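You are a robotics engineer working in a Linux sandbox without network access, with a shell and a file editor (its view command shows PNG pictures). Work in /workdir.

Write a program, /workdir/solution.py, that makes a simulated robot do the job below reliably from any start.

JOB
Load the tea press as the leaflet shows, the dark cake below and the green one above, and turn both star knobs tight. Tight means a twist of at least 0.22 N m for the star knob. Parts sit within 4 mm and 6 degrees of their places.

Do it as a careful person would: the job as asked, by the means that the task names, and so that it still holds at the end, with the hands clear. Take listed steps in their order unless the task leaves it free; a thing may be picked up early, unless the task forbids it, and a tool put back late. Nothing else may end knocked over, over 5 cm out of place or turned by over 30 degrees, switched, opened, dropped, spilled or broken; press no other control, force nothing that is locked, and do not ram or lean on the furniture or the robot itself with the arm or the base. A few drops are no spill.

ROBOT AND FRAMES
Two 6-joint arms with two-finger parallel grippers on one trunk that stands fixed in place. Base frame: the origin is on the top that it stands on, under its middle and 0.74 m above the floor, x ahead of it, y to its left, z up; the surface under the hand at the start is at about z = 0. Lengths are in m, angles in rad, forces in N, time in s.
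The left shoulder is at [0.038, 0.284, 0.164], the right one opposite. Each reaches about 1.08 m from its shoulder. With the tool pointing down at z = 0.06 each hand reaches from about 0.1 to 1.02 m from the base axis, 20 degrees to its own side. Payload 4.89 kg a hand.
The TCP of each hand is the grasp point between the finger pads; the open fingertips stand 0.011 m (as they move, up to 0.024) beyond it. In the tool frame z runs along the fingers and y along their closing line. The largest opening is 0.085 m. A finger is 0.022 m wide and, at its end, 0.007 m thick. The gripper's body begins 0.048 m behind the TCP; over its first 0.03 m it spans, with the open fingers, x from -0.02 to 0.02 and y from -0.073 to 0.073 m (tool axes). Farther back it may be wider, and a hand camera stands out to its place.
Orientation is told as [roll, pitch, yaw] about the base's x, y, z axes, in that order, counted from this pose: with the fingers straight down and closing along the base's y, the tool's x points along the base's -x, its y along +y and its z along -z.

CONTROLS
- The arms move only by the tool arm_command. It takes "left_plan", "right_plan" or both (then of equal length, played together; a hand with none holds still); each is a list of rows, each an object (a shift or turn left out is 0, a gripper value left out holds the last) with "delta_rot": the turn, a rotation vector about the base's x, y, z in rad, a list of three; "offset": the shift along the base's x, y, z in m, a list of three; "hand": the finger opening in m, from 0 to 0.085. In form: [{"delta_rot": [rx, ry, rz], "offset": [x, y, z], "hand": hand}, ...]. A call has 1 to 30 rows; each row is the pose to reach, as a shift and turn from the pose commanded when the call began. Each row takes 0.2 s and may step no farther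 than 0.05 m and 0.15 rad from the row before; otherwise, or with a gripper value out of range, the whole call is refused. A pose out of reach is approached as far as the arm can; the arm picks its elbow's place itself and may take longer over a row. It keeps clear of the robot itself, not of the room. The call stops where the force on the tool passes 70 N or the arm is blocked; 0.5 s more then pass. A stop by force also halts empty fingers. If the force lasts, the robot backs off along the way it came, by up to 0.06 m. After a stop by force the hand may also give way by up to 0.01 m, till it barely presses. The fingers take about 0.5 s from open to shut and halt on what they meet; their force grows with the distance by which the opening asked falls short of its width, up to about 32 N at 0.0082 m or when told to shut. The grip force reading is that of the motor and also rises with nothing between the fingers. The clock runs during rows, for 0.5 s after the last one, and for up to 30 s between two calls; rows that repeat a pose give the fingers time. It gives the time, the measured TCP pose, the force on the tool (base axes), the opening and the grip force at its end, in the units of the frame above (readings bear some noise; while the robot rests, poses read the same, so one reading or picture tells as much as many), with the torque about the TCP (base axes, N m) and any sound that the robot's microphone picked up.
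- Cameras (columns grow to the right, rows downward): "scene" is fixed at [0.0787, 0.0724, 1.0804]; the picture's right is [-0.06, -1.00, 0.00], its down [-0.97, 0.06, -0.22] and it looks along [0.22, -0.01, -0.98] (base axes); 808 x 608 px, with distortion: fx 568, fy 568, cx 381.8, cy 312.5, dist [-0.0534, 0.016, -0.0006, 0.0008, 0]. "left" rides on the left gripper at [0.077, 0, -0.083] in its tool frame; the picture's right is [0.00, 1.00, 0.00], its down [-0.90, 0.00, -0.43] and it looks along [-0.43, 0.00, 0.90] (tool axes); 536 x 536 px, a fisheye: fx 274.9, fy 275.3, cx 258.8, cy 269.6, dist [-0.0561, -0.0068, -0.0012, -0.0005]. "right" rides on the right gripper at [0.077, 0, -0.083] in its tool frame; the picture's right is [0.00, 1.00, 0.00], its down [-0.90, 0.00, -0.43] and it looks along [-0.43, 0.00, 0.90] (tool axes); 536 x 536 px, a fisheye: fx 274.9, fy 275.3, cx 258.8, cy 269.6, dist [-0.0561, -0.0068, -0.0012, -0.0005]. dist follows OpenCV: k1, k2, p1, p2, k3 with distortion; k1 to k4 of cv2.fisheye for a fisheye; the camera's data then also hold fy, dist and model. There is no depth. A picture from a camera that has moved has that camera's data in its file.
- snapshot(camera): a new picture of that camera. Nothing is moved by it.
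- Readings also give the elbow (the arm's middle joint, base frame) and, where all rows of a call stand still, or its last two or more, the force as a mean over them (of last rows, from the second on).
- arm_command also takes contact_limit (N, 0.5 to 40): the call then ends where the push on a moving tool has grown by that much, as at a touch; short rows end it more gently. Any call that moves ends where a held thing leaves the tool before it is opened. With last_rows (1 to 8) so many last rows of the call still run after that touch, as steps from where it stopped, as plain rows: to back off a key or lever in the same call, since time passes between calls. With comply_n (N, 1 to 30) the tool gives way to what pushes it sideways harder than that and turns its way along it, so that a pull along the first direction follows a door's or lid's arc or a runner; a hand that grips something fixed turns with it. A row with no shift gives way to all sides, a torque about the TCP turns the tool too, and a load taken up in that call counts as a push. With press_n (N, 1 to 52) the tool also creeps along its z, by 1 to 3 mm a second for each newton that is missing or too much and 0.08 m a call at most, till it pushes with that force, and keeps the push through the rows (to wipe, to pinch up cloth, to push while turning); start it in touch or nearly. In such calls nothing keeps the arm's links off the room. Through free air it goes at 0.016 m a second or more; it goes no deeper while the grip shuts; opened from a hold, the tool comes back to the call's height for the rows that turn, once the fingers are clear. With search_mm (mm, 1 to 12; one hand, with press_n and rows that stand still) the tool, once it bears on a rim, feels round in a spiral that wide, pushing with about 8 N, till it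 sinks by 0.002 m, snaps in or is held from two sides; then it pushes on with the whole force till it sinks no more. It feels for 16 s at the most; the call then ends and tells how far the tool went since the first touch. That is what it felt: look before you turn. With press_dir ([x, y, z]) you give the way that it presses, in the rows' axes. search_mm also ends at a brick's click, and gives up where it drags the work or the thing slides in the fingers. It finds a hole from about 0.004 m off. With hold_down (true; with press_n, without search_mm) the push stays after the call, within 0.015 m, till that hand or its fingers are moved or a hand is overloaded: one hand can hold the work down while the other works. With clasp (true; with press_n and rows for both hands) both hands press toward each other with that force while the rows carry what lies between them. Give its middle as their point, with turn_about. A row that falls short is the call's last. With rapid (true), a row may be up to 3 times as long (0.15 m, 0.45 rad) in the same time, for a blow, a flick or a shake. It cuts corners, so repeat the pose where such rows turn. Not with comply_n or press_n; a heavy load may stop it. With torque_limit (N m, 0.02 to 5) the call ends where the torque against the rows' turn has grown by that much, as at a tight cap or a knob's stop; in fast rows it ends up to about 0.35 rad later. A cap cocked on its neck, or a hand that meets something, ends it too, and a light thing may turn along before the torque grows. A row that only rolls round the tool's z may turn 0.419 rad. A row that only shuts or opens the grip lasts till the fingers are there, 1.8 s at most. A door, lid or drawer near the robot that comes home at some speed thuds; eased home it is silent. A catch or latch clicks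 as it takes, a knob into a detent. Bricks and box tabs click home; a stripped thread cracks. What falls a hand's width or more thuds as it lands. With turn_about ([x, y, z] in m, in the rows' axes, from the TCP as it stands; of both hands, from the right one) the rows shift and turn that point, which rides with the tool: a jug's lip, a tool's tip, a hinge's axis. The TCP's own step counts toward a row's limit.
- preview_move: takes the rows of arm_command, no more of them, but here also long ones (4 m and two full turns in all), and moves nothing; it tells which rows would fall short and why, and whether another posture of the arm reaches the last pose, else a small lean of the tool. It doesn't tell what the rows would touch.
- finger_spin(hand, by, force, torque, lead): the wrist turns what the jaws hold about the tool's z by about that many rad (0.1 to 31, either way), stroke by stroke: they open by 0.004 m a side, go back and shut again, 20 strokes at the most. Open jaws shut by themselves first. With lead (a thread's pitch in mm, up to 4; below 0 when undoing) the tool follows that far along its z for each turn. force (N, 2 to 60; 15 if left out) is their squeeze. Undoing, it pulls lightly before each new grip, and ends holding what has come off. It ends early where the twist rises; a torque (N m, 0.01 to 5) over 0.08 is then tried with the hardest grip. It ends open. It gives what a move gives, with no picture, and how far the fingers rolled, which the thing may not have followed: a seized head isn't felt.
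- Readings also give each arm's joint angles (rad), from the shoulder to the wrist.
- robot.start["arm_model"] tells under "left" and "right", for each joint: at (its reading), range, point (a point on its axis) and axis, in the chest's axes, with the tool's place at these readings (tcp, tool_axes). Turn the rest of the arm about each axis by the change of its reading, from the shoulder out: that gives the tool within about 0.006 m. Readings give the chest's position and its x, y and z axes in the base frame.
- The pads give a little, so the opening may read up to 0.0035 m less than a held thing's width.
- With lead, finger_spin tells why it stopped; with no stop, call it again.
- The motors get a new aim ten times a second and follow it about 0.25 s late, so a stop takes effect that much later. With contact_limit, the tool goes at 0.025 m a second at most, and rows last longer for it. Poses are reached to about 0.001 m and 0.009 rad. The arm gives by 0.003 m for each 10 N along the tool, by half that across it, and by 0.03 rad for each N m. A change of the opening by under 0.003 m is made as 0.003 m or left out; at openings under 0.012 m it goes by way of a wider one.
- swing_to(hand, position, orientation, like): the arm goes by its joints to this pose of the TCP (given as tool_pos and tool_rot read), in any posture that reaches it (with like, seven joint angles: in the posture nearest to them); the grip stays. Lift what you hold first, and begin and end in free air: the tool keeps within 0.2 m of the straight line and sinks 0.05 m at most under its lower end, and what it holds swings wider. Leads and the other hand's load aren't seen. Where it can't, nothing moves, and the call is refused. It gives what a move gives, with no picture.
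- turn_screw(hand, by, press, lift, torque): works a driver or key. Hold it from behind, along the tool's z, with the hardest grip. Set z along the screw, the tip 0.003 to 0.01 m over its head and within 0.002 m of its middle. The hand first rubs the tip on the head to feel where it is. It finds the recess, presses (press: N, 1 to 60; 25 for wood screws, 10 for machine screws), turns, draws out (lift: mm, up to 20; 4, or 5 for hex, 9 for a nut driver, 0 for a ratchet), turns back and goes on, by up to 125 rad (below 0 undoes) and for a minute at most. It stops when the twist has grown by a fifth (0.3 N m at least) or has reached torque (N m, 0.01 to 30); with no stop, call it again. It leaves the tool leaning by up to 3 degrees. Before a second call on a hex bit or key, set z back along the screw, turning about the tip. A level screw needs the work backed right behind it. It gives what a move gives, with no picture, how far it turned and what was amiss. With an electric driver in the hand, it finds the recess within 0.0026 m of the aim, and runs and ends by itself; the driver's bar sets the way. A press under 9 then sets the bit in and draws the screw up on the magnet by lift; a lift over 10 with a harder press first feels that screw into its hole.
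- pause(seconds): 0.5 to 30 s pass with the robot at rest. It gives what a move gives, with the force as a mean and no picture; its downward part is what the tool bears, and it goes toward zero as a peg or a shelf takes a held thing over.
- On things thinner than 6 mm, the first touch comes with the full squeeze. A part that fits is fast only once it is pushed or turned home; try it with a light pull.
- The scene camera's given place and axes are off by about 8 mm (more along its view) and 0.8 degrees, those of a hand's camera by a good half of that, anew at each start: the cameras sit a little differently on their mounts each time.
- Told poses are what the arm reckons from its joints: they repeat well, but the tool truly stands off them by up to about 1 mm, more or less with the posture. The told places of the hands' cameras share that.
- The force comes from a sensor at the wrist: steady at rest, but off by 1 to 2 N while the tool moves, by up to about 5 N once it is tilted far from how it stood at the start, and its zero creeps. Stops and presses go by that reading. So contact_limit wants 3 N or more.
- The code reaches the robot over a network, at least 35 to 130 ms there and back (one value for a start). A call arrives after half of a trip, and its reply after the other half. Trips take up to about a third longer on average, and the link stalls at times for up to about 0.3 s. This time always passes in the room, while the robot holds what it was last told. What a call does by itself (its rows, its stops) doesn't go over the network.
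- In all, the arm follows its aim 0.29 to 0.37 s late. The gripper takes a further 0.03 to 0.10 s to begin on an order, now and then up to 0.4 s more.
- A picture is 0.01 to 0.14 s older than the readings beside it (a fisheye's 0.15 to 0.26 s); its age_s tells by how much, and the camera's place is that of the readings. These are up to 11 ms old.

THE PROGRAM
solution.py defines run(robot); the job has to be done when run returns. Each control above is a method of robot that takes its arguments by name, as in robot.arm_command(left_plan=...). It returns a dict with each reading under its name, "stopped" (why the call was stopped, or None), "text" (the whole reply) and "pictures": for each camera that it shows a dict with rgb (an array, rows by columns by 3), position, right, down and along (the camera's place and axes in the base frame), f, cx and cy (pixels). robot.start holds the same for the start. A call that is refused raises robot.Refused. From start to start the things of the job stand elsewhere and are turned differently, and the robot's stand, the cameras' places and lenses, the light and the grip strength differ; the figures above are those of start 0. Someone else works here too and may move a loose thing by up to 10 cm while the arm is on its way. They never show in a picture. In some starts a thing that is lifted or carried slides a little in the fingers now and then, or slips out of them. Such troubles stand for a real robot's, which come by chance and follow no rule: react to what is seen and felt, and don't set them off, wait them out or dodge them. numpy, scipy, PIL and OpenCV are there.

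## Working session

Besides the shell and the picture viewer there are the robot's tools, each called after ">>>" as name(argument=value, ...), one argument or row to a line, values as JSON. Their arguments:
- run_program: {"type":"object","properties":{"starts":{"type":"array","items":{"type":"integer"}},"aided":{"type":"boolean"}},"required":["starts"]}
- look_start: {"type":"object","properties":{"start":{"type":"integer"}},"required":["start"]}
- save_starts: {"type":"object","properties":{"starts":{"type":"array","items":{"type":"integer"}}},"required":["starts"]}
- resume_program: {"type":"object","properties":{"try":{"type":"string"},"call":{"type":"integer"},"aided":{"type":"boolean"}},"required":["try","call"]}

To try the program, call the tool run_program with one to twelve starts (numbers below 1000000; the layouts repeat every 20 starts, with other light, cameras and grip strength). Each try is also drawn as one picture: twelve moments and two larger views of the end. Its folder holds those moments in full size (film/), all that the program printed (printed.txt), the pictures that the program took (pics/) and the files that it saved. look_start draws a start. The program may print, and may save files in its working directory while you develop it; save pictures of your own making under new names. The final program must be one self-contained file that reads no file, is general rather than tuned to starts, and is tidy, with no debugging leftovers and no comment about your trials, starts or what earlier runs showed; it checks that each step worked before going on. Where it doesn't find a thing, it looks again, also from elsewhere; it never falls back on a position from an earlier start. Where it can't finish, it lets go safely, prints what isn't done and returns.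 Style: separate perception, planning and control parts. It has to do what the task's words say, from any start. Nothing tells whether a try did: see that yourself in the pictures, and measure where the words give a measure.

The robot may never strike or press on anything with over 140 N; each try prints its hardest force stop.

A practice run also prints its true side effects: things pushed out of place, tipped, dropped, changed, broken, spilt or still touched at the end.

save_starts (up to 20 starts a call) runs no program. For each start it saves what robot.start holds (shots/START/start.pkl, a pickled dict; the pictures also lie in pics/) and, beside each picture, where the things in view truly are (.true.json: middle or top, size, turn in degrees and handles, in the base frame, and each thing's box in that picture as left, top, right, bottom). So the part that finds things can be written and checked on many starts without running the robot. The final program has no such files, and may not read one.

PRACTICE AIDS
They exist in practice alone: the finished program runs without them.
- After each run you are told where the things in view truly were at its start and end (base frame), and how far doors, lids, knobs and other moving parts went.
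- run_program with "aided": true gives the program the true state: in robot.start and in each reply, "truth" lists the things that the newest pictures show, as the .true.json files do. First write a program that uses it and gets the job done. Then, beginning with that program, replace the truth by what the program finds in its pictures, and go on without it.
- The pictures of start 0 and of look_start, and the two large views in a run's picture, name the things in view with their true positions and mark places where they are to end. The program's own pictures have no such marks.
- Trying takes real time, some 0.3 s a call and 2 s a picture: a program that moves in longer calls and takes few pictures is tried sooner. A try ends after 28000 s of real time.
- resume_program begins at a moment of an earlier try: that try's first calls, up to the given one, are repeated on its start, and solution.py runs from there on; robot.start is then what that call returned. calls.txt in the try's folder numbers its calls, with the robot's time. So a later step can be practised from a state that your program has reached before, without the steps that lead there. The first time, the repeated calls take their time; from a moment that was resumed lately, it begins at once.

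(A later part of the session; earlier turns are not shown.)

```bash
cd /workdir; cut -c1-300 runs/012*/log.txt | grep -v '^left\|^chest\|^right_'
```

```text
first t 237.9 p [0.3655, -0.1144, 0.184] r [-0.004, 0.005, -2.215] F [-1.6, 2.6, 0.0] T [0.18, 0.04, 0.0] w 0.0409 g 26.3  []
[([0.365, -0.115, 0.16], -1.0, 0)]
turn t 248.3 p [0.3652, -0.1142, 0.1819] r [-0.005, 0.002, -1.686] F [-0.8, 2.4, 0.7] T [0.01, -0.04, 0.04] w 0.0409 g 26.6  []
   [([0.365, -0.115, 0.159], 119.0, 0)] 32.52333450317383
turn t 257.8 p [0.365, -0.1148, 0.181] r [-0.002, 0.003, -1.682] F [-1.6, 2.6, 0.3] T [0.06, -0.12, 0.01] w 0.0409 g 27.4  []
   [([0.365, -0.115, 0.158], -120.0, 0)] 48.2845139503479
turn t 267.9 p [0.3652, -0.1147, 0.1802] r [-0.005, 0.005, -1.686] F [-1.7, 2.7, 0.2] T [0.0, -0.06, 0.02] w 0.0409 g 26.2  []
   [([0.365, -0.115, 0.157], 0.0, 0)] 65.10304355621338
turn t 278.1 p [0.3652, -0.1143, 0.1798] r [-0.004, -0.001, -1.683] F [-4.9, 0.4, 3.5] T [-0.01, -0.06, 0.01] w 0.0409 g 26.3  []
   [([0.365, -0.115, 0.156], 120.0, 0)] 82.76014876365662
turn t 288.6 p [0.365, -0.1148, 0.1783] r [0.0, 0.002, -1.682] F [-0.6, -0.1, 0.6] T [0.06, -0.08, -0.01] w 0.0409 g 26.4  []
   [([0.365, -0.115, 0.155], -120.0, 0)] 98.40219759941101
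turn t 299.0 p [0.3651, -0.1145, 0.1771] r [-0.004, 0.005, -1.684] F [-1.4, 3.0, 0.7] T [0.0, -0.06, 0.02] w 0.0409 g 26.9  []
   [([0.365, -0.115, 0.154], 0.0, 0)] 116.14848208427429
turn t 309.5 p [0.3652, -0.1142, 0.1761] r [0.0, 0.007, -1.688] F [-5.2, 3.8, 0.2] T [0.18, -0.03, 0.01] w 0.0409 g 26.0  []
   [([0.365, -0.115, 0.153], 120.0, 0)] 140.87748527526855
turn t 323.5 p [0.3652, -0.1141, 0.1755] r [-0.003, 0.005, -1.681] F [-0.9, 2.0, 0.3] T [0.14, -0.08, 0.02] w 0.0409 g 26.7  []
   [([0.365, -0.115, 0.152], -119.0, 0)] 170.55120968818665
turn t 338.0 p [0.3651, -0.1146, 0.1744] r [-0.003, -0.002, -1.679] F [-4.6, 0.2, 1.3] T [0.06, -0.05, 0.02] w 0.0405 g 26.6  []
   [([0.365, -0.115, 0.151], 2.0, 0)] 215.07221603393555
turn t 352.0 p [0.3652, -0.1146, 0.173] r [0.0, 0.003, -1.683] F [-1.3, 2.1, 0.3] T [0.11, 0.02, 0.02] w 0.0405 g 26.2  []
   [([0.365, -0.115, 0.15], 121.0, 0)] 262.7545783519745
turn t 365.6 p [0.3651, -0.1147, 0.1719] r [0.002, 0.005, -1.683] F [0.2, 0.1, 0.5] T [-0.01, -0.02, 0.03] w 0.0405 g 27.1  []
   [([0.365, -0.115, 0.149], -118.0, 0)] 315.5788049697876
turn t 380.1 p [0.3655, -0.1153, 0.1716] r [-0.001, 0.0, -0.494] F [0.6, 0.4, -0.2] T [0.04, 0.09, -0.1] w 0.0401 g 25.4 stopped in row 22 (right hand): the torque grew by the amount asked; the commanded pose is now the measured one []
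   [([0.365, -0.115, 0.148], 74.0, 0)] 376.90550231933594
tight t 382.1 p [0.3655, -0.1153, 0.1716] r [-0.002, 0.0, -0.56] F [0.2, 0.0, -0.2] T [-0.01, 0.03, 0.05] w 0.0401 g 25.9  []
   [([0.365, -0.115, 0.148], 70.0, 0)]
tight t 383.7 p [0.3655, -0.1154, 0.1716] r [0.0, 0.0, -0.64] F [-0.3, -0.6, 0.3] T [0.05, -0.02, 0.03] w 0.0401 g 26.1  []
   [([0.365, -0.115, 0.148], 66.0, 0)]
tight t 385.3 p [0.3655, -0.1154, 0.1716] r [0.0, 0.0, -0.717] F [-0.3, -0.3, 0.3] T [0.06, -0.01, 0.08] w 0.0401 g 25.0  []
   [([0.365, -0.115, 0.148], 61.0, 0)]
tight t 386.9 p [0.3655, -0.1155, 0.1716] r [0.0, 0.0, -0.797] F [-0.2, -0.8, 0.6] T [0.09, -0.01, 0.07] w 0.0401 g 25.2  []
   [([0.365, -0.115, 0.148], 57.0, 0)]
tight t 388.4 p [0.3655, -0.1155, 0.1716] r [0.0, 0.0, -0.879] F [0.4, -0.4, 0.2] T [0.03, 0.06, 0.05] w 0.0401 g 25.7  []
   [([0.365, -0.115, 0.148], 52.0, 0)]
tight t 389.7 p [0.3654, -0.1155, 0.1716] r [0.0, 0.0, -0.935] F [-0.1, -0.3, 0.2] T [0.07, -0.01, -0.03] w 0.0395 g 25.6 stopped in row 4 (right hand): the torque grew by the amount asked; the commanded pose is now the measured one []
   [([0.365, -0.115, 0.148], 50.0, 0)]
tight t 390.8 p [0.3653, -0.1153, 0.1716] r [0.0, 0.0, -0.958] F [-0.5, 0.1, 0.6] T [0.03, -0.02, -0.1] w 0.0395 g 25.7 stopped in row 3 (right hand): the torque grew by the amount asked; the commanded pose is now the measured one []
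   [([0.365, -0.115, 0.148], 51.0, 0)]
tight t 392.0 p [0.3652, -0.1153, 0.1716] r [0.0, 0.0, -0.986] F [-0.1, -0.5, 0.3] T [0.13, 0.05, -0.07] w 0.0395 g 25.6 stopped in row 3 (right hand): the torque grew by the amount asked; the commanded pose is now the measured one []
   [([0.365, -0.115, 0.148], 50.0, 0)]
clock: 392.0
right joints allow a turn about the tool's z of: [1.571, -4.363]
stops so far: 1, the hardest at 70 N
stopped in row 3 (right hand): the torque grew by the amount asked; the commanded pose is now the measured one
[([0.365, -0.115, 0.148], 50.0, 0)]
```

```bash
cd /workdir; ls; ls dev runs; cat dev/lib0.py dev/cam.py dev/rough.py
```

```text
dev
pics
runs
shots
solution.py
src
start0
dev:
a.png
b.png
cal.pkl
calib_geo.py
cam.py
eng.py
explib.py
lib0.py
rough.py
sheet.py
sheet0.png
sheet1.png
sheet2.png
sheet3.png
sheet4.png
t1.py
t2.py

runs:
002_start0
003_start0
004_start20
004_start21
004_start22
004_start23
004_start24
004_start25
004_start26
004_start27
004_start28
004_start29
005_start11
006_start11
007_start11
008_start19
009_start19
010_start19
011_start19
012_start19
import numpy as np, pickle, time
from scipy.spatial.transform import Rotation as Rot
R0=np.diag([-1.,1,-1])
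def rot(rpy): return Rot.from_euler('xyz',rpy).as_matrix()
class Arm:
    def __init__(s,robot,side):
        s.r=robot; s.side=side
        s.p=np.array(robot.start[side+'_tool_pos'],float); s.R=rot(robot.start[side+'_tool_rot'])
        s.last=robot.start
    def rows(s,p,R,step=0.045,turn=0.14):
        d=np.array(p)-s.p; w=Rot.from_matrix(R@s.R.T).as_rotvec()
        n=int(max(1,np.ceil(np.linalg.norm(d)/step),np.ceil(np.linalg.norm(w)/turn)))
        return [dict(offset=(d*(i+1)/n).tolist(),delta_rot=(w*(i+1)/n).tolist()) for i in range(n)]
    def go(s,p,rpy=None,hand=None,step=0.045,hold=0,**kw):
        R=s.R if rpy is None else rot(rpy)
        rows=s.rows(p,R,step)
        rows+= [dict(rows[-1]) for _ in range(hold)]
        if hand is not None: rows[0]['hand']=hand
        o=s.r.arm_command(**{s.side+'_plan':rows},**kw)
        s.last=o
        if o['stopped']:
            print('STOP',o['stopped']); s.p=np.array(o[s.side+'_tool_pos']); s.R=rot(o[s.side+'_tool_rot'])
        else: s.p=np.array(p,float); s.R=R
        return o
import numpy as np,cv2
def project(c,P):
    P=np.asarray(P,float); d=P-np.asarray(c['position'])
    x=d@np.asarray(c['right']);y=d@np.asarray(c['down']);z=d@np.asarray(c['along'])
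    k=c['dist']
    if c['model']=='fisheye':
        r=np.hypot(x,y)+1e-12; th=np.arctan2(r,z); t2=th*th
        td=th*(1+t2*(k[0]+t2*(k[1]+t2*(k[2]+t2*k[3]))))
        u,v=x/r*td,y/r*td
    else:
        a,b=x/z,y/z; r2=a*a+b*b; s=1+r2*(k[0]+r2*(k[1]+r2*k[4]))
        u=a*s+2*k[2]*a*b+k[3]*(r2+2*a*a); v=b*s+k[2]*(r2+2*b*b)+2*k[3]*a*b
    return np.stack([c['cx']+c['f']*u,c['cy']+c['fy']*v],-1)
def vplane(c,P,w=0.04,n=500):
    """orthophoto on the vertical plane through P facing the camera"""
    P=np.array(P,float); h=P-np.asarray(c['position']); h[2]=0; h/=np.linalg.norm(h); r=np.array([h[1],-h[0],0])
    g=np.linspace(-w,w,n); X=P+g[None,:,None]*r-g[:,None,None]*np.array([0,0,1.])
    uv=project(c,X).astype(np.float32)
    return cv2.remap(c['rgb'][...,::-1].copy(),uv[...,0],uv[...,1],cv2.INTER_CUBIC)
def hplane(c,P,w=0.04,n=500):
    P=np.array(P,float)
    g=np.linspace(-w,w,n); X=P-g[None,:,None]*np.array([0,1.,0])-g[:,None,None]*np.array([1.,0,0])
    uv=project(c,X).astype(np.float32)
    return cv2.remap(c['rgb'][...,::-1].copy(),uv[...,0],uv[...,1],cv2.INTER_CUBIC)
def ortho(c,z,x0=-0.05,x1=0.65,y0=-0.58,y1=0.58,res=0.002):
    xs=np.arange(x0,x1,res); ys=np.arange(y0,y1,res)
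    X=np.stack([*np.meshgrid(xs,ys,indexing='ij'),np.full((len(xs),len(ys)),z)],-1)
    uv=project(c,X).astype(np.float32)
    return cv2.remap(np.ascontiguousarray(c['rgb']),uv[...,0],uv[...,1],cv2.INTER_LINEAR),xs,ys
def rough_press(c):
    im,xs,ys=ortho(c,0.018)
    l=np.log(im.astype(np.float32)+4)
    ok=im.max(-1)>15
    gr=l[...,1]-l[...,0]; gb=l[...,1]-l[...,2]
    teal=((gr>0.12)&(gb>-0.12)&(gb<0.25)&ok).astype(np.float32); yel=((gb>0.5)&(gr>-0.5)).astype(np.float32)
    g=np.arange(-25,26)*0.002; r=np.hypot(*np.meshgrid(g,g))
    k1=(r<0.02).astype(np.float32); k2=((r>0.03)&(r<0.048)).astype(np.float32)
    s=cv2.filter2D(teal,-1,k2/k2.sum())*cv2.filter2D(yel,-1,k1/k1.sum())
    i,j=np.unravel_index(s.argmax(),s.shape)
    return np.array([xs[i],ys[j]]),s.max()
```

```bash
cd /workdir; cat dev/eng.py dev/calib_geo.py; tail -n 120 solution.py
```

```text
import numpy as np, cv2
from scipy.spatial.transform import Rotation
UP=np.array([0,0,1.])
def turn(v): return Rotation.from_rotvec(v).as_matrix()
def spin(a):
    c,s=np.cos(a),np.sin(a); return np.array([[c,-s,0],[s,c,0],[0,0,1.]])
class View:
    def __init__(self,picture,correction=None):
        self.picture=picture
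        self.image=cv2.GaussianBlur(np.asarray(picture['rgb'],np.float32),(0,0),0.6)
        axes=np.array([picture[k] for k in ('right','down','along')],float).T
        u,_,vt=np.linalg.svd(axes)
        self.told=(np.array(picture['position'],float),u@vt)
        self.correct(np.zeros(6) if correction is None else correction)
    def correct(self,c):
        p,A=self.told
        self.position=p+A@c[:3]; self.axes=A@turn(c[3:])
    def project(self,points):
        c=self.picture; k=c['dist']
        x,y,z=np.moveaxis((points-self.position)@self.axes,-1,0)
        if c['model']=='fisheye':
            r=np.hypot(x,y)+1e-12; t=np.arctan2(r,z); t2=t*t
            s=t*(1+t2*(k[0]+t2*(k[1]+t2*(k[2]+t2*k[3]))))/r
            u,v=x*s,y*s
        else:
            a,b=x/z,y/z; r2=a*a+b*b; s=1+r2*(k[0]+r2*(k[1]+r2*k[4]))
            u=a*s+2*k[2]*a*b+k[3]*(r2+2*a*a); v=b*s+k[2]*(r2+2*b*b)+2*k[3]*a*b
        return np.stack([c['cx']+c['f']*u,c['cy']+c['fy']*v],-1)
    def pixels(self,uv):
        uv=uv.astype(np.float32)
        return cv2.remap(self.image,uv[...,0],uv[...,1],cv2.INTER_LINEAR)
def circle(c,r,n=48):
    a=np.arange(n)*2*np.pi/n; N=np.stack([np.cos(a),np.sin(a),0*a],1)
    return np.array(c)+r*N,N
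def find_edges(view,P,N,reach,weights=None):
    uv=view.project(P); t=view.project(P+1e-4*np.cross(UP,N))-uv
    n=np.stack([t[:,1],-t[:,0]],1); n/=np.linalg.norm(n,axis=1,keepdims=True)
    out=np.sum((view.project(P+1e-4*N)-uv)*n,1); n*=np.sign(out)[:,None]
    s=np.arange(-reach-1,reach+1.01,0.25)
    col=view.pixels(uv[:,None]+s[None,:,None]*n[:,None])
    g=col[:,:-4]-col[:,4:]; s=s[2:-2]
    g=np.linalg.norm(g,axis=2) if weights is None else g@np.array(weights)
    i=np.clip(np.argmax(g,1),2,len(s)-3); k=np.arange(len(P))
    a,b,c=g[k,i-2],g[k,i],g[k,i+2]
    d=s[i]+np.clip(0.25*(a-c)/np.minimum(a-2*b+c,-1e-6),-.5,.5)
    return uv+d[:,None]*n,n,b
import pickle,sys
exec(open('dev/cam.py').read()); exec(open('dev/rough.py').read()); exec(open('dev/eng.py').read())
from scipy.optimize import least_squares
# geometry: plate hx,hy,z ; boss r,z ; screw x,y,z,r
G0=np.array([0.095,0.052,0.014,0.023,0.02,0.083,0.039,0.015,0.0053])
def model(pose,G,cam):
    hx,hy,hz,br,bz,sx,sy,sz,sr=G
    C=[(*circle([0,0,bz],br,64),(.5,.5,-.3))]
    for a in (-1,1):
        for b in (-1,1): C.append((*circle([a*sx,b*sy,sz],sr,16),(.4,.3,.3)))
    R=spin(pose[2]); o=np.array([pose[0],pose[1],0]); c=(cam-o)@R
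    for a in (-1,1):
        t=np.linspace(-.9,.9,24)
        C.append((np.stack([t*hx,0*t+a*hy,0*t+(hz if a*c[1]<0.052 else 0)],1),np.tile([0,a,0.],(24,1)),(-1.,.5,.5)))
        t=np.linspace(-.9,.9,14)
        C.append((np.stack([0*t+a*hx,t*hy,0*t+(hz if a*c[0]<0.095 else 0)],1),np.tile([a,0,0.],(14,1)),(-1.,.5,.5)))
    return [(P@R.T+o,N@R.T,w) for P,N,w in C]
def fit(views,pose,G,free=False,x0=None):
    x=np.r_[pose,np.zeros(6),G] if x0 is None else x0
    cams=[v.told[0].copy() for v in views]
    for reach in ((14,8,4,2,2) if x0 is None else (2,2)):
        M=[]
        for v,c in zip(views,cams):
            v.correct(x[3:9]); M.append([find_edges(v,P,N,reach,w) for P,N,w in model(x[:3],x[9:],c)])
        def res(y):
            r=[]
            for v,c,m in zip(views,cams,M):
                v.correct(y[3:9])
                P=np.vstack([p for p,_,_ in model(y[:3],y[9:],c)])
                r.append(np.sum((v.project(P)-np.vstack([e[0] for e in m]))*np.vstack([e[1] for e in m]),1))
            pri=np.full(9,1e-6 if not free or reach>2 else 1e-2)
            return np.r_[np.concatenate(r),y[3:6]/0.01,y[6:9]/0.02,(y[9:]-G)/pri]
        s=least_squares(res,x,loss='cauchy',f_scale=reach/5,x_scale=1e-3,max_nfev=12); x=s.x
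    return x,np.median(np.abs(s.fun))
if __name__=='__main__':
    np.set_printoptions(precision=2,suppress=True,linewidth=200)
    cal={}
    for st in range(20,30):
        out=pickle.load(open(f'runs/004_start{st}/out.pkl','rb'))
        for side in ('left','right'):
            pics=[o['pictures'][c] for t,c,o in out if c==side and t=='cal']
            p=np.mean([rough_press(q)[0] for q in pics],0)
            x,e=fit([View(q) for q in pics],[*p,np.pi/2],G0,True)
            cal[st,side]=x
            print(st,side[0],x[:2]*1e3,np.degrees(x[2]).round(2),x[3:9]*1e3,x[9:]*1e3,round(e,2))
    print(np.median([x[9:] for x in cal.values()],0)*1e3)
    pickle.dump(cal,open('dev/cal.pkl','wb'))
    i,j=np.unravel_index(s.argmax(),s.shape)
    return np.array([xs[i],ys[j]]),s.max()
import numpy as np, cv2
from scipy.spatial.transform import Rotation
UP=np.array([0,0,1.])
def turn(v): return Rotation.from_rotvec(v).as_matrix()
def spin(a):
    c,s=np.cos(a),np.sin(a); return np.array([[c,-s,0],[s,c,0],[0,0,1.]])
class View:
    def __init__(self,picture,correction=None):
        self.picture=picture
        self.image=cv2.GaussianBlur(np.asarray(picture['rgb'],np.float32),(0,0),0.6)
        axes=np.array([picture[k] for k in ('right','down','along')],float).T
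        u,_,vt=np.linalg.svd(axes)
        self.told=(np.array(picture['position'],float),u@vt)
        self.correct(np.zeros(6) if correction is None else correction)
    def correct(self,c):
        p,A=self.told
        self.position=p+A@c[:3]; self.axes=A@turn(c[3:])
    def project(self,points):
        c=self.picture; k=c['dist']
        x,y,z=np.moveaxis((points-self.position)@self.axes,-1,0)
        if c['model']=='fisheye':
            r=np.hypot(x,y)+1e-12; t=np.arctan2(r,z); t2=t*t
            s=t*(1+t2*(k[0]+t2*(k[1]+t2*(k[2]+t2*k[3]))))/r
            u,v=x*s,y*s
        else:
            a,b=x/z,y/z; r2=a*a+b*b; s=1+r2*(k[0]+r2*(k[1]+r2*k[4]))
            u=a*s+2*k[2]*a*b+k[3]*(r2+2*a*a); v=b*s+k[2]*(r2+2*b*b)+2*k[3]*a*b
        return np.stack([c['cx']+c['f']*u,c['cy']+c['fy']*v],-1)
    def pixels(self,uv):
        uv=uv.astype(np.float32)
        return cv2.remap(self.image,uv[...,0],uv[...,1],cv2.INTER_LINEAR)
def circle(c,r,n=48):
    a=np.arange(n)*2*np.pi/n; N=np.stack([np.cos(a),np.sin(a),0*a],1)
    return np.array(c)+r*N,N
def find_edges(view,P,N,reach,weights=None):
    uv=view.project(P); t=view.project(P+1e-4*np.cross(UP,N))-uv
    n=np.stack([t[:,1],-t[:,0]],1); n/=np.linalg.norm(n,axis=1,keepdims=True)
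    out=np.sum((view.project(P+1e-4*N)-uv)*n,1); n*=np.sign(out)[:,None]
    s=np.arange(-reach-1,reach+1.01,0.25)
    col=view.pixels(uv[:,None]+s[None,:,None]*n[:,None])
    g=col[:,:-4]-col[:,4:]; s=s[2:-2]
    g=np.linalg.norm(g,axis=2) if weights is None else g@np.array(weights)
    i=np.clip(np.argmax(g,1),2,len(s)-3); k=np.arange(len(P))
    a,b,c=g[k,i-2],g[k,i],g[k,i+2]
    d=s[i]+np.clip(0.25*(a-c)/np.minimum(a-2*b+c,-1e-6),-.5,.5)
    return uv+d[:,None]*n,n,b
from scipy.optimize import least_squares
# geometry: plate hx,hy,z ; boss r,z ; screw x,y,z,r
G0=np.array([0.095,0.052,0.014,0.023,0.02,0.083,0.039,0.015,0.0053])
def model(pose,G,cam):
    hx,hy,hz,br,bz,sx,sy,sz,sr=G
    C=[(*circle([0,0,bz],br,64),(.5,.5,-.3))]
    for a in (-1,1):
        for b in (-1,1): C.append((*circle([a*sx,b*sy,sz],sr,16),(.4,.3,.3)))
    R=spin(pose[2]); o=np.array([pose[0],pose[1],0]); c=(cam-o)@R
    for a in (-1,1):
        t=np.linspace(-.9,.9,24)
        C.append((np.stack([t*hx,0*t+a*hy,0*t+(hz if a*c[1]<0.052 else 0)],1),np.tile([0,a,0.],(24,1)),(-1.,.5,.5)))
        t=np.linspace(-.9,.9,14)
        C.append((np.stack([0*t+a*hx,t*hy,0*t+(hz if a*c[0]<0.095 else 0)],1),np.tile([a,0,0.],(14,1)),(-1.,.5,.5)))
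    return [(P@R.T+o,N@R.T,w) for P,N,w in C]
def fit(views,pose,G,free=False,x0=None):
    x=np.r_[pose,np.zeros(6),G] if x0 is None else x0
    cams=[v.told[0].copy() for v in views]
    for reach in ((14,8,4,2,2) if x0 is None else (2,2)):
        M=[]
        for v,c in zip(views,cams):
            v.correct(x[3:9]); M.append([find_edges(v,P,N,reach,w) for P,N,w in model(x[:3],x[9:],c)])
        def res(y):
            r=[]
            for v,c,m in zip(views,cams,M):
                v.correct(y[3:9])
                P=np.vstack([p for p,_,_ in model(y[:3],y[9:],c)])
                r.append(np.sum((v.project(P)-np.vstack([e[0] for e in m]))*np.vstack([e[1] for e in m]),1))
            pri=np.full(9,1e-6 if not free or reach>2 else 1e-2)
            return np.r_[np.concatenate(r),y[3:6]/0.01,y[6:9]/0.02,(y[9:]-G)/pri]
        s=least_squares(res,x,loss='cauchy',f_scale=reach/5,x_scale=1e-3,max_nfev=12); x=s.x
    return x,np.median(np.abs(s.fun))
G1=np.array([0.0998,0.0548,0.016,0.0229,0.024,0.086,0.040,0.0192,0.00515])
def tip(w): return 0.011+np.sqrt(0.0571**2-(0.0376-(0.085-w)/2)**2)-0.043
class Log:
    def __init__(s): s.f=open('log.txt','w'); s.out=[]
    def __call__(s,*a): print(*a,file=s.f,flush=True)
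    def rep(s,tag,o,side='right'):
        s(tag,'t',o['clock'],'p',o[side+'_tool_pos'],'r',o[side+'_tool_rot'],'F',o[side+'_force'],'T',o[side+'_wrist_torque'],'w',o[side+'_opening'],'g',o[side+'_grip_force'],o['stopped'] or '',[ (k,v) for k,v in o.items() if 'sound' in k])
def run(robot):
    log=Log()
    o=robot.pause(seconds=0.5); robot.start=o
    A=Arm(robot,'right')
    def kn(o): return [(u['centre'],u['yaw'],u['tilt']) for u in o['truth'] if u['name']=='star knob' and u['centre'][2]>0.1]
    A.go(A.p+[0,0.0005,0])
    o=A.go(A.p-[0,0,0.02],step=0.002,contact_limit=4)
    def twist(by,step,lead=0.0015,hand=None,hold=0,**kw):
        n=int(np.ceil(abs(by)/step))
        rows=[dict(delta_rot=[0,0,by*(k+1)/n],offset=[0,0,lead*by*(k+1)/n/2/np.pi]) for k in range(n)]
        if hand is not None: rows[0]['hand']=hand
        rows+=[dict(rows[-1]) for _ in range(hold)]
        return robot.arm_command(right_plan=rows,**kw)
    def grip(w): return robot.arm_command(right_plan=[dict(hand=w)])
    def back(o,yaw):
        grip(0.05)
        p=np.array(o['right_tool_pos']); y=o['right_tool_rot'][2]
        o=twist(yaw-y,0.41,0)
        R=rot(o['right_tool_rot']); w=Rot.from_matrix(rot([0,0,yaw])@R.T).as_rotvec()
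        return robot.arm_command(right_plan=[dict(offset=[*(np.array([0.3656,-0.115])-o['right_tool_pos'][:2]),0],delta_rot=w.tolist())]*2)
    t=time.time()
    o=twist(-4.71,0.3,0,press_n=4,torque_limit=0.3); log.rep('first',o); log(kn(o))
    back(o,-2.21+4.712)
    for i in range(12):
        o=grip(0.0)
        o=twist(-4.189,0.4 if i<7 else 0.15,torque_limit=0.15); log.rep('turn',o); log('  ',kn(o),time.time()-t)
        if o['stopped']: break
        back(o,o['right_tool_rot'][2]+4.189)
    for i in range(8):
        o=twist(-0.08,0.04,hold=2,torque_limit=0.3); log.rep('tight',o); log('  ',kn(o))
        if abs(o['right_wrist_torque'][2])>0.6: break
    log(o['text'])
    o=grip(0.06); log(kn(o))
```

View /workdir/start0/pics/000_scene.png

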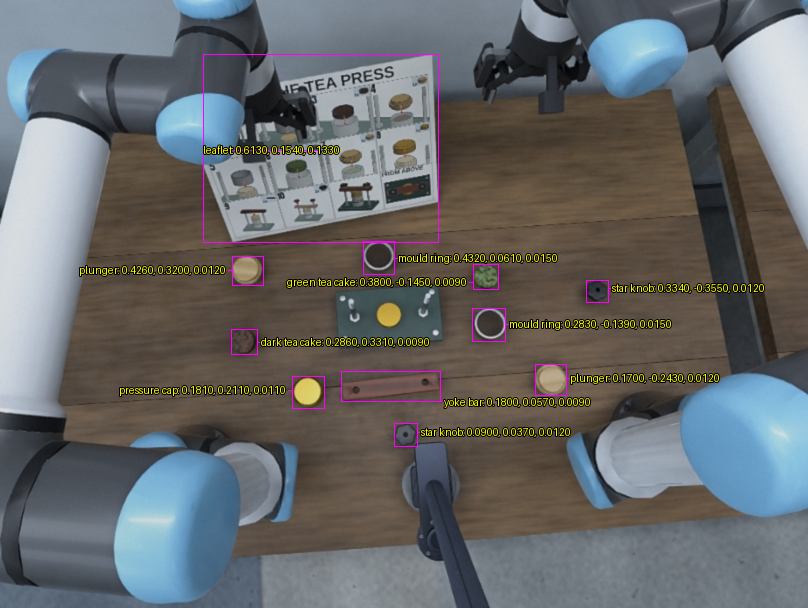

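```bash
cd /workdir; cat shots/0/pics/000_scene.true.json | head -c 3000; echo; cat runs/012_start19/log.txt | cut -c1-330 | tail -30; ls runs/008_start19 runs/008_start19/pics | head -80
```

```text
{"time_s": 0.0, "things": [{"name": "mould ring", "centre": [0.432, 0.061, 0.015], "size": [0.058, 0.058, 0.03], "yaw": -159.0, "tilt": 0, "foot_top_z": [0.0, 0.03], "box": [363, 241, 394, 274]}, {"name": "dark tea cake", "centre": [0.286, 0.331, 0.009], "size": [0.047, 0.047, 0.017], "yaw": 177.0, "tilt": 0, "foot_top_z": [0.0, 0.017], "box": [231, 329, 257, 354]}, {"name": "plunger", "centre": [0.426, 0.32, 0.012], "size": [0.058, 0.058, 0.024], "yaw": -98.0, "tilt": 0, "foot_top_z": [0.0, 0.024], "box": [232, 256, 263, 285]}, {"name": "mould ring", "centre": [0.283, -0.139, 0.015], "size": [0.058, 0.058, 0.03], "yaw": 74.0, "tilt": 0, "foot_top_z": [0.0, 0.03], "box": [472, 308, 505, 341]}, {"name": "green tea cake", "centre": [0.38, -0.145, 0.009], "size": [0.047, 0.047, 0.017], "yaw": 70.0, "tilt": 0, "foot_top_z": [0.0, 0.017], "box": [473, 264, 498, 289]}, {"name": "plunger", "centre": [0.17, -0.243, 0.012], "size": [0.058, 0.058, 0.024], "yaw": 97.0, "tilt": 0, "foot_top_z": [0.0, 0.024], "box": [535, 364, 566, 395]}, {"name": "pressure cap", "centre": [0.181, 0.211, 0.011], "size": [0.058, 0.058, 0.022], "yaw": -104.0, "tilt": 0, "foot_top_z": [0.0, 0.022], "box": [292, 376, 324, 408]}, {"name": "yoke bar", "centre": [0.18, 0.057, 0.009], "size": [0.18, 0.034, 0.018], "yaw": -87.0, "tilt": 0, "foot_top_z": [0.0, 0.018], "box": [341, 371, 440, 401]}, {"name": "star knob", "centre": [0.334, -0.355, 0.012], "size": [0.041, 0.041, 0.024], "yaw": 138.0, "tilt": 0, "foot_top_z": [0.0, 0.024], "box": [586, 280, 608, 302]}, {"name": "star knob", "centre": [0.09, 0.037, 0.012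], "size": [0.041, 0.041, 0.024], "yaw": 130.0, "tilt": 0, "foot_top_z": [0.0, 0.024], "box": [394, 423, 417, 446]}, {"name": "leaflet", "centre": [0.613, 0.154, 0.133], "size": [0.42, 0.193, 0.265], "yaw": -83.0, "tilt": 0, "foot_top_z": [0.0, 0.265], "box": [203, 54, 438, 242]}]}
   [([0.365, -0.115, 0.148], 52.0, 0)]
tight t 389.7 p [0.3654, -0.1155, 0.1716] r [0.0, 0.0, -0.935] F [-0.1, -0.3, 0.2] T [0.07, -0.01, -0.03] w 0.0395 g 25.6 stopped in row 4 (right hand): the torque grew by the amount asked; the commanded pose is now the measured one []
   [([0.365, -0.115, 0.148], 50.0, 0)]
tight t 390.8 p [0.3653, -0.1153, 0.1716] r [0.0, 0.0, -0.958] F [-0.5, 0.1, 0.6] T [0.03, -0.02, -0.1] w 0.0395 g 25.7 stopped in row 3 (right hand): the torque grew by the amount asked; the commanded pose is now the measured one []
   [([0.365, -0.115, 0.148], 51.0, 0)]
tight t 392.0 p [0.3652, -0.1153, 0.1716] r [0.0, 0.0, -0.986] F [-0.1, -0.5, 0.3] T [0.13, 0.05, -0.07] w 0.0395 g 25.6 stopped in row 3 (right hand): the torque grew by the amount asked; the commanded pose is now the measured one []
   [([0.365, -0.115, 0.148], 50.0, 0)]
clock: 392.0
left_tool_pos: [-0.1813, 0.6813, 0.45]
left_tool_rot: [0.0, -0.002, 2.702]
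left_force: [-0.1, -0.4, 1.0]
left_wrist_torque: [0.09, -0.02, 0.02]
left_opening: 0.0851
left_grip_force: 0.0
left_joint angles: [-2.704, -0.34, 0.0, 1.581, 1.243, 1.571, -0.002]
left_elbow: [0.191, 0.366, 0.5649]
right_tool_pos: [0.3652, -0.1153, 0.1716]
right_tool_rot: [0.0, 0.0, -0.986]
right_force: [-0.1, -0.5, 0.3]
right_wrist_torque: [0.13, 0.05, -0.07]
right_opening: 0.0395
right_grip_force: 25.6
right_joint angles: [0.469, -0.098, 0.0, 2.128, 2.028, 1.571, 1.456]
right_elbow: [0.02, -0.4329, 0.5871]
right joints allow a turn about the tool's z of: [1.571, -4.363]
chest position: [0.0001, 0.0001, 0.164]
chest axes: [[1.0, 0.0, 0.0], [0.0, 1.0, 0.0], [0.0, 0.0, 1.0]]
stops so far: 1, the hardest at 70 N
stopped in row 3 (right hand): the torque grew by the amount asked; the commanded pose is now the measured one
[([0.365, -0.115, 0.148], 50.0, 0)]
runs/008_start19:
calls.txt
film
film.png
log.txt
out.pkl
pics
printed.txt
solution.py

runs/008_start19/pics:
000_left.json
000_left.png
000_right.json
000_right.png
000_scene.json
000_scene.png
011_right.json
011_right.png
014_right.json
014_right.png
016_right.json
016_right.png
019_right.json
019_right.png
024_right.json
024_right.png
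026_right.json
026_right.png
029_right.json
029_right.png
033_right.json
033_right.png
036_right.json
036_right.png
042_right.json
042_right.png
047_right.json
047_right.png
049_right.json
049_right.png
053_right.json
053_right.png
056_right.json
056_right.png
059_right.json
059_right.png
065_right.json
065_right.png
070_right.json
070_right.png
072_right.json
072_right.png
076_right.json
076_right.png
079_right.json
079_right.png
082_right.json
082_right.png
088_right.json
088_right.png
092_right.json
092_right.png
095_right.json
095_right.png
098_right.json
098_right.png
102_right.json
102_right.png
104_right.json
104_right.png
110_right.json
110_right.png
115_right.json
115_right.png
117_right.json
117_right.png
121_right.json
121_right.png
124_right.json
```

```bash
cd /workdir; sed -n '/^def run/,$p' runs/008_start19/solution.py; python3 -c "
import json
for t in json.load(open('shots/19/pics/000_scene.true.json'))['things']: print(t['name'],t['centre'],t['yaw'])
"; sed -n '176,185p' runs/008_start19/calls.txt | cut -c1-200; cat runs/012_start19/log.txt | cut -c1-250 | head -34
```

```text
def run(robot):
    L=Arm(robot,'left'); A=Arm(robot,'right'); log=Log()
    T=robot.start['truth']
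    def snap(tag):
        o=robot.snapshot(camera='right'); o['arm']=A.last; log.out.append((tag,'right',o)); pickle.dump(log.out,open('out.pkl','wb')); return o
    for f in (-20,10,40,70,100,130,155):
        a=np.radians(f); L.go([0.06+0.33*np.cos(a)+0.134*np.sin(a),0.42+0.33*np.sin(a)-0.134*np.cos(a),0.45],[0,0,a])
    p=rough_press(robot.start['pictures']['scene'])[0]
    V=[]
    for z,yaw in ((0.30,0),(0.185,-1.4),(0.185,0),(0.185,1.4)):
        A.go([p[0],p[1],z],[0,0,yaw],hold=2); V.append(View(snap('cal')['pictures']['right']))
    x,e=fit(V,[*p,np.pi/2],G1); log('cal',x[:9],e)
    C=x[:2]
    used=[]
    def find(n):
        for i,t in enumerate(T):
            if t['name']==n and i not in used: used.append(i); return t
    yaw=0.785
    for n,w,tipz,seat,rim in (('mould ring',0.058,0.010,0.016,0.024),('dark tea cake',0.047,0.010,0.036,0.046),('plunger',0.058,0.009,0.041,0.046),('mould ring',0.058,0.010,0.057,0.065),('green tea cake',0.047,0.010,0.077,0.087),('plunger',0.058,0.009,0.082,0.087),('pressure cap',0.058,0.007,0.098,0.106),('yoke bar',0.034,0.004,0.12,0.15)):
        t=find(n); q=np.array(t['centre'][:2]); y=0.; yp=yaw
        if n=='yoke bar': y=(np.radians(t['yaw'])+np.pi/2)%np.pi-np.pi/2; y=abs(y) if abs(y)>1.5 and y>0 else y%np.pi; yp=x[2]
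        gz=tipz+tip(w)
        A.go([*A.p[:2],0.21]); A.go([*q,0.21],[0,0,y],hand=0.085)
        A.go([*(q+0.077*np.array([np.cos(y),np.sin(y)])),0.09],hold=2); snap('over '+n)
        A.go([*q,0.06],hold=2); snap('pre '+n)
        A.go([*q,gz],hand=w+0.016,step=0.015)
        log.rep('grip '+n,A.go(A.p,hand=0.0,hold=3)); snap('grip '+n)
        A.go([*q,0.21]); A.go([*C,0.21],[0,0,yp],hold=2); snap('carry '+n)
        A.go([*C,rim+gz+0.004],hold=2); snap('near '+n)
        o=A.go([*C,seat+gz-0.012],step=0.003,contact_limit=6); log.rep('touch',o); log('gz',gz)
        A.go(A.p,hand=w+0.012,hold=2)
        A.go([*C,0.21]); A.go([*(C+0.077*np.array([np.cos(yp),np.sin(yp)])),0.19],hold=2,hand=0.085); o=snap('stack '+n)
        log('  now',[ (u['name'],u['centre'],u['foot_top_z'],u['tilt'],u['yaw']) for u in o['truth'] if np.hypot(*(u['centre'][:2]-C))<0.03][-2:])
    t=find('star knob'); q=np.array(t['centre'][:2]); y=(np.radians(t['yaw'])+np.pi/6)%(np.pi/3)-np.pi/6; n='knob'
    gz=0.011+tip(0.037)
    A.go([*A.p[:2],0.21]); A.go([*q,0.21],[0,0,y],hand=0.085)
    A.go([*(q+0.077*np.array([np.cos(y),np.sin(y)])),0.09],hold=2); snap('over '+n)
    A.go([*q,0.06],hold=2); snap('pre '+n)
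    A.go([*q,gz],hand=0.055,step=0.015)
    log.rep('grip '+n,A.go(A.p,hand=0.0,hold=3)); snap('grip '+n)
    rod=C+spin(x[2])[:2,0]*-0.066; log('rod',rod,'gz',gz)
    A.go([*q,0.21]); A.go([*rod,0.21],[0,0,2.5],hold=2); snap('carry '+n)
    log.rep('near',A.go([*rod,0.154+gz],hold=2)); snap('near '+n)
mould ring [0.296, 0.09, 0.015] 32.0
dark tea cake [0.232, 0.305, 0.009] 130.0
plunger [0.407, 0.147, 0.012] 68.0
mould ring [0.471, -0.242, 0.015] -111.0
green tea cake [0.273, -0.266, 0.009] 110.0
plunger [0.468, -0.036, 0.012] 93.0
pressure cap [0.43, 0.252, 0.011] -122.0
yoke bar [0.21, -0.028, 0.009] -92.0
star knob [0.49, -0.362, 0.012] 102.0
star knob [0.391, -0.361, 0.012] 116.0
leaflet [0.678, 0.033, 0.133] -81.0
176 221.5 s snapshot
177 223.1 s arm_command
178 228.7 s arm_command
179 228.8 s snapshot
180 230.2 s arm_command
181 230.3 s snapshot
first t 237.9 p [0.3655, -0.1144, 0.184] r [-0.004, 0.005, -2.215] F [-1.6, 2.6, 0.0] T [0.18, 0.04, 0.0] w 0.0409 g 26.3  []
[([0.365, -0.115, 0.16], -1.0, 0)]
turn t 248.3 p [0.3652, -0.1142, 0.1819] r [-0.005, 0.002, -1.686] F [-0.8, 2.4, 0.7] T [0.01, -0.04, 0.04] w 0.0409 g 26.6  []
   [([0.365, -0.115, 0.159], 119.0, 0)] 32.52333450317383
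turn t 257.8 p [0.365, -0.1148, 0.181] r [-0.002, 0.003, -1.682] F [-1.6, 2.6, 0.3] T [0.06, -0.12, 0.01] w 0.0409 g 27.4  []
   [([0.365, -0.115, 0.158], -120.0, 0)] 48.2845139503479
turn t 267.9 p [0.3652, -0.1147, 0.1802] r [-0.005, 0.005, -1.686] F [-1.7, 2.7, 0.2] T [0.0, -0.06, 0.02] w 0.0409 g 26.2  []
   [([0.365, -0.115, 0.157], 0.0, 0)] 65.10304355621338
turn t 278.1 p [0.3652, -0.1143, 0.1798] r [-0.004, -0.001, -1.683] F [-4.9, 0.4, 3.5] T [-0.01, -0.06, 0.01] w 0.0409 g 26.3  []
   [([0.365, -0.115, 0.156], 120.0, 0)] 82.76014876365662
turn t 288.6 p [0.365, -0.1148, 0.1783] r [0.0, 0.002, -1.682] F [-0.6, -0.1, 0.6] T [0.06, -0.08, -0.01] w 0.0409 g 26.4  []
   [([0.365, -0.115, 0.155], -120.0, 0)] 98.40219759941101
turn t 299.0 p [0.3651, -0.1145, 0.1771] r [-0.004, 0.005, -1.684] F [-1.4, 3.0, 0.7] T [0.0, -0.06, 0.02] w 0.0409 g 26.9  []
   [([0.365, -0.115, 0.154], 0.0, 0)] 116.14848208427429
turn t 309.5 p [0.3652, -0.1142, 0.1761] r [0.0, 0.007, -1.688] F [-5.2, 3.8, 0.2] T [0.18, -0.03, 0.01] w 0.0409 g 26.0  []
   [([0.365, -0.115, 0.153], 120.0, 0)] 140.87748527526855
turn t 323.5 p [0.3652, -0.1141, 0.1755] r [-0.003, 0.005, -1.681] F [-0.9, 2.0, 0.3] T [0.14, -0.08, 0.02] w 0.0409 g 26.7  []
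   [([0.365, -0.115, 0.152], -119.0, 0)] 170.55120968818665
turn t 338.0 p [0.3651, -0.1146, 0.1744] r [-0.003, -0.002, -1.679] F [-4.6, 0.2, 1.3] T [0.06, -0.05, 0.02] w 0.0405 g 26.6  []
   [([0.365, -0.115, 0.151], 2.0, 0)] 215.07221603393555
turn t 352.0 p [0.3652, -0.1146, 0.173] r [0.0, 0.003, -1.683] F [-1.3, 2.1, 0.3] T [0.11, 0.02, 0.02] w 0.0405 g 26.2  []
   [([0.365, -0.115, 0.15], 121.0, 0)] 262.7545783519745
turn t 365.6 p [0.3651, -0.1147, 0.1719] r [0.002, 0.005, -1.683] F [0.2, 0.1, 0.5] T [-0.01, -0.02, 0.03] w 0.0405 g 27.1  []
   [([0.365, -0.115, 0.149], -118.0, 0)] 315.5788049697876
turn t 380.1 p [0.3655, -0.1153, 0.1716] r [-0.001, 0.0, -0.494] F [0.6, 0.4, -0.2] T [0.04, 0.09, -0.1] w 0.0401 g 25.4 stopped in row 22 (right hand): the torque grew by the amount asked; the commanded pose is now the measured one []
   [([0.365, -0.115, 0.148], 74.0, 0)] 376.90550231933594
tight t 382.1 p [0.3655, -0.1153, 0.1716] r [-0.002, 0.0, -0.56] F [0.2, 0.0, -0.2] T [-0.01, 0.03, 0.05] w 0.0401 g 25.9  []
   [([0.365, -0.115, 0.148], 70.0, 0)]
tight t 383.7 p [0.3655, -0.1154, 0.1716] r [0.0, 0.0, -0.64] F [-0.3, -0.6, 0.3] T [0.05, -0.02, 0.03] w 0.0401 g 26.1  []
   [([0.365, -0.115, 0.148], 66.0, 0)]
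tight t 385.3 p [0.3655, -0.1154, 0.1716] r [0.0, 0.0, -0.717] F [-0.3, -0.3, 0.3] T [0.06, -0.01, 0.08] w 0.0401 g 25.0  []
   [([0.365, -0.115, 0.148], 61.0, 0)]
tight t 386.9 p [0.3655, -0.1155, 0.1716] r [0.0, 0.0, -0.797] F [-0.2, -0.8, 0.6] T [0.09, -0.01, 0.07] w 0.0401 g 25.2  []
   [([0.365, -0.115, 0.148], 57.0, 0)]
```

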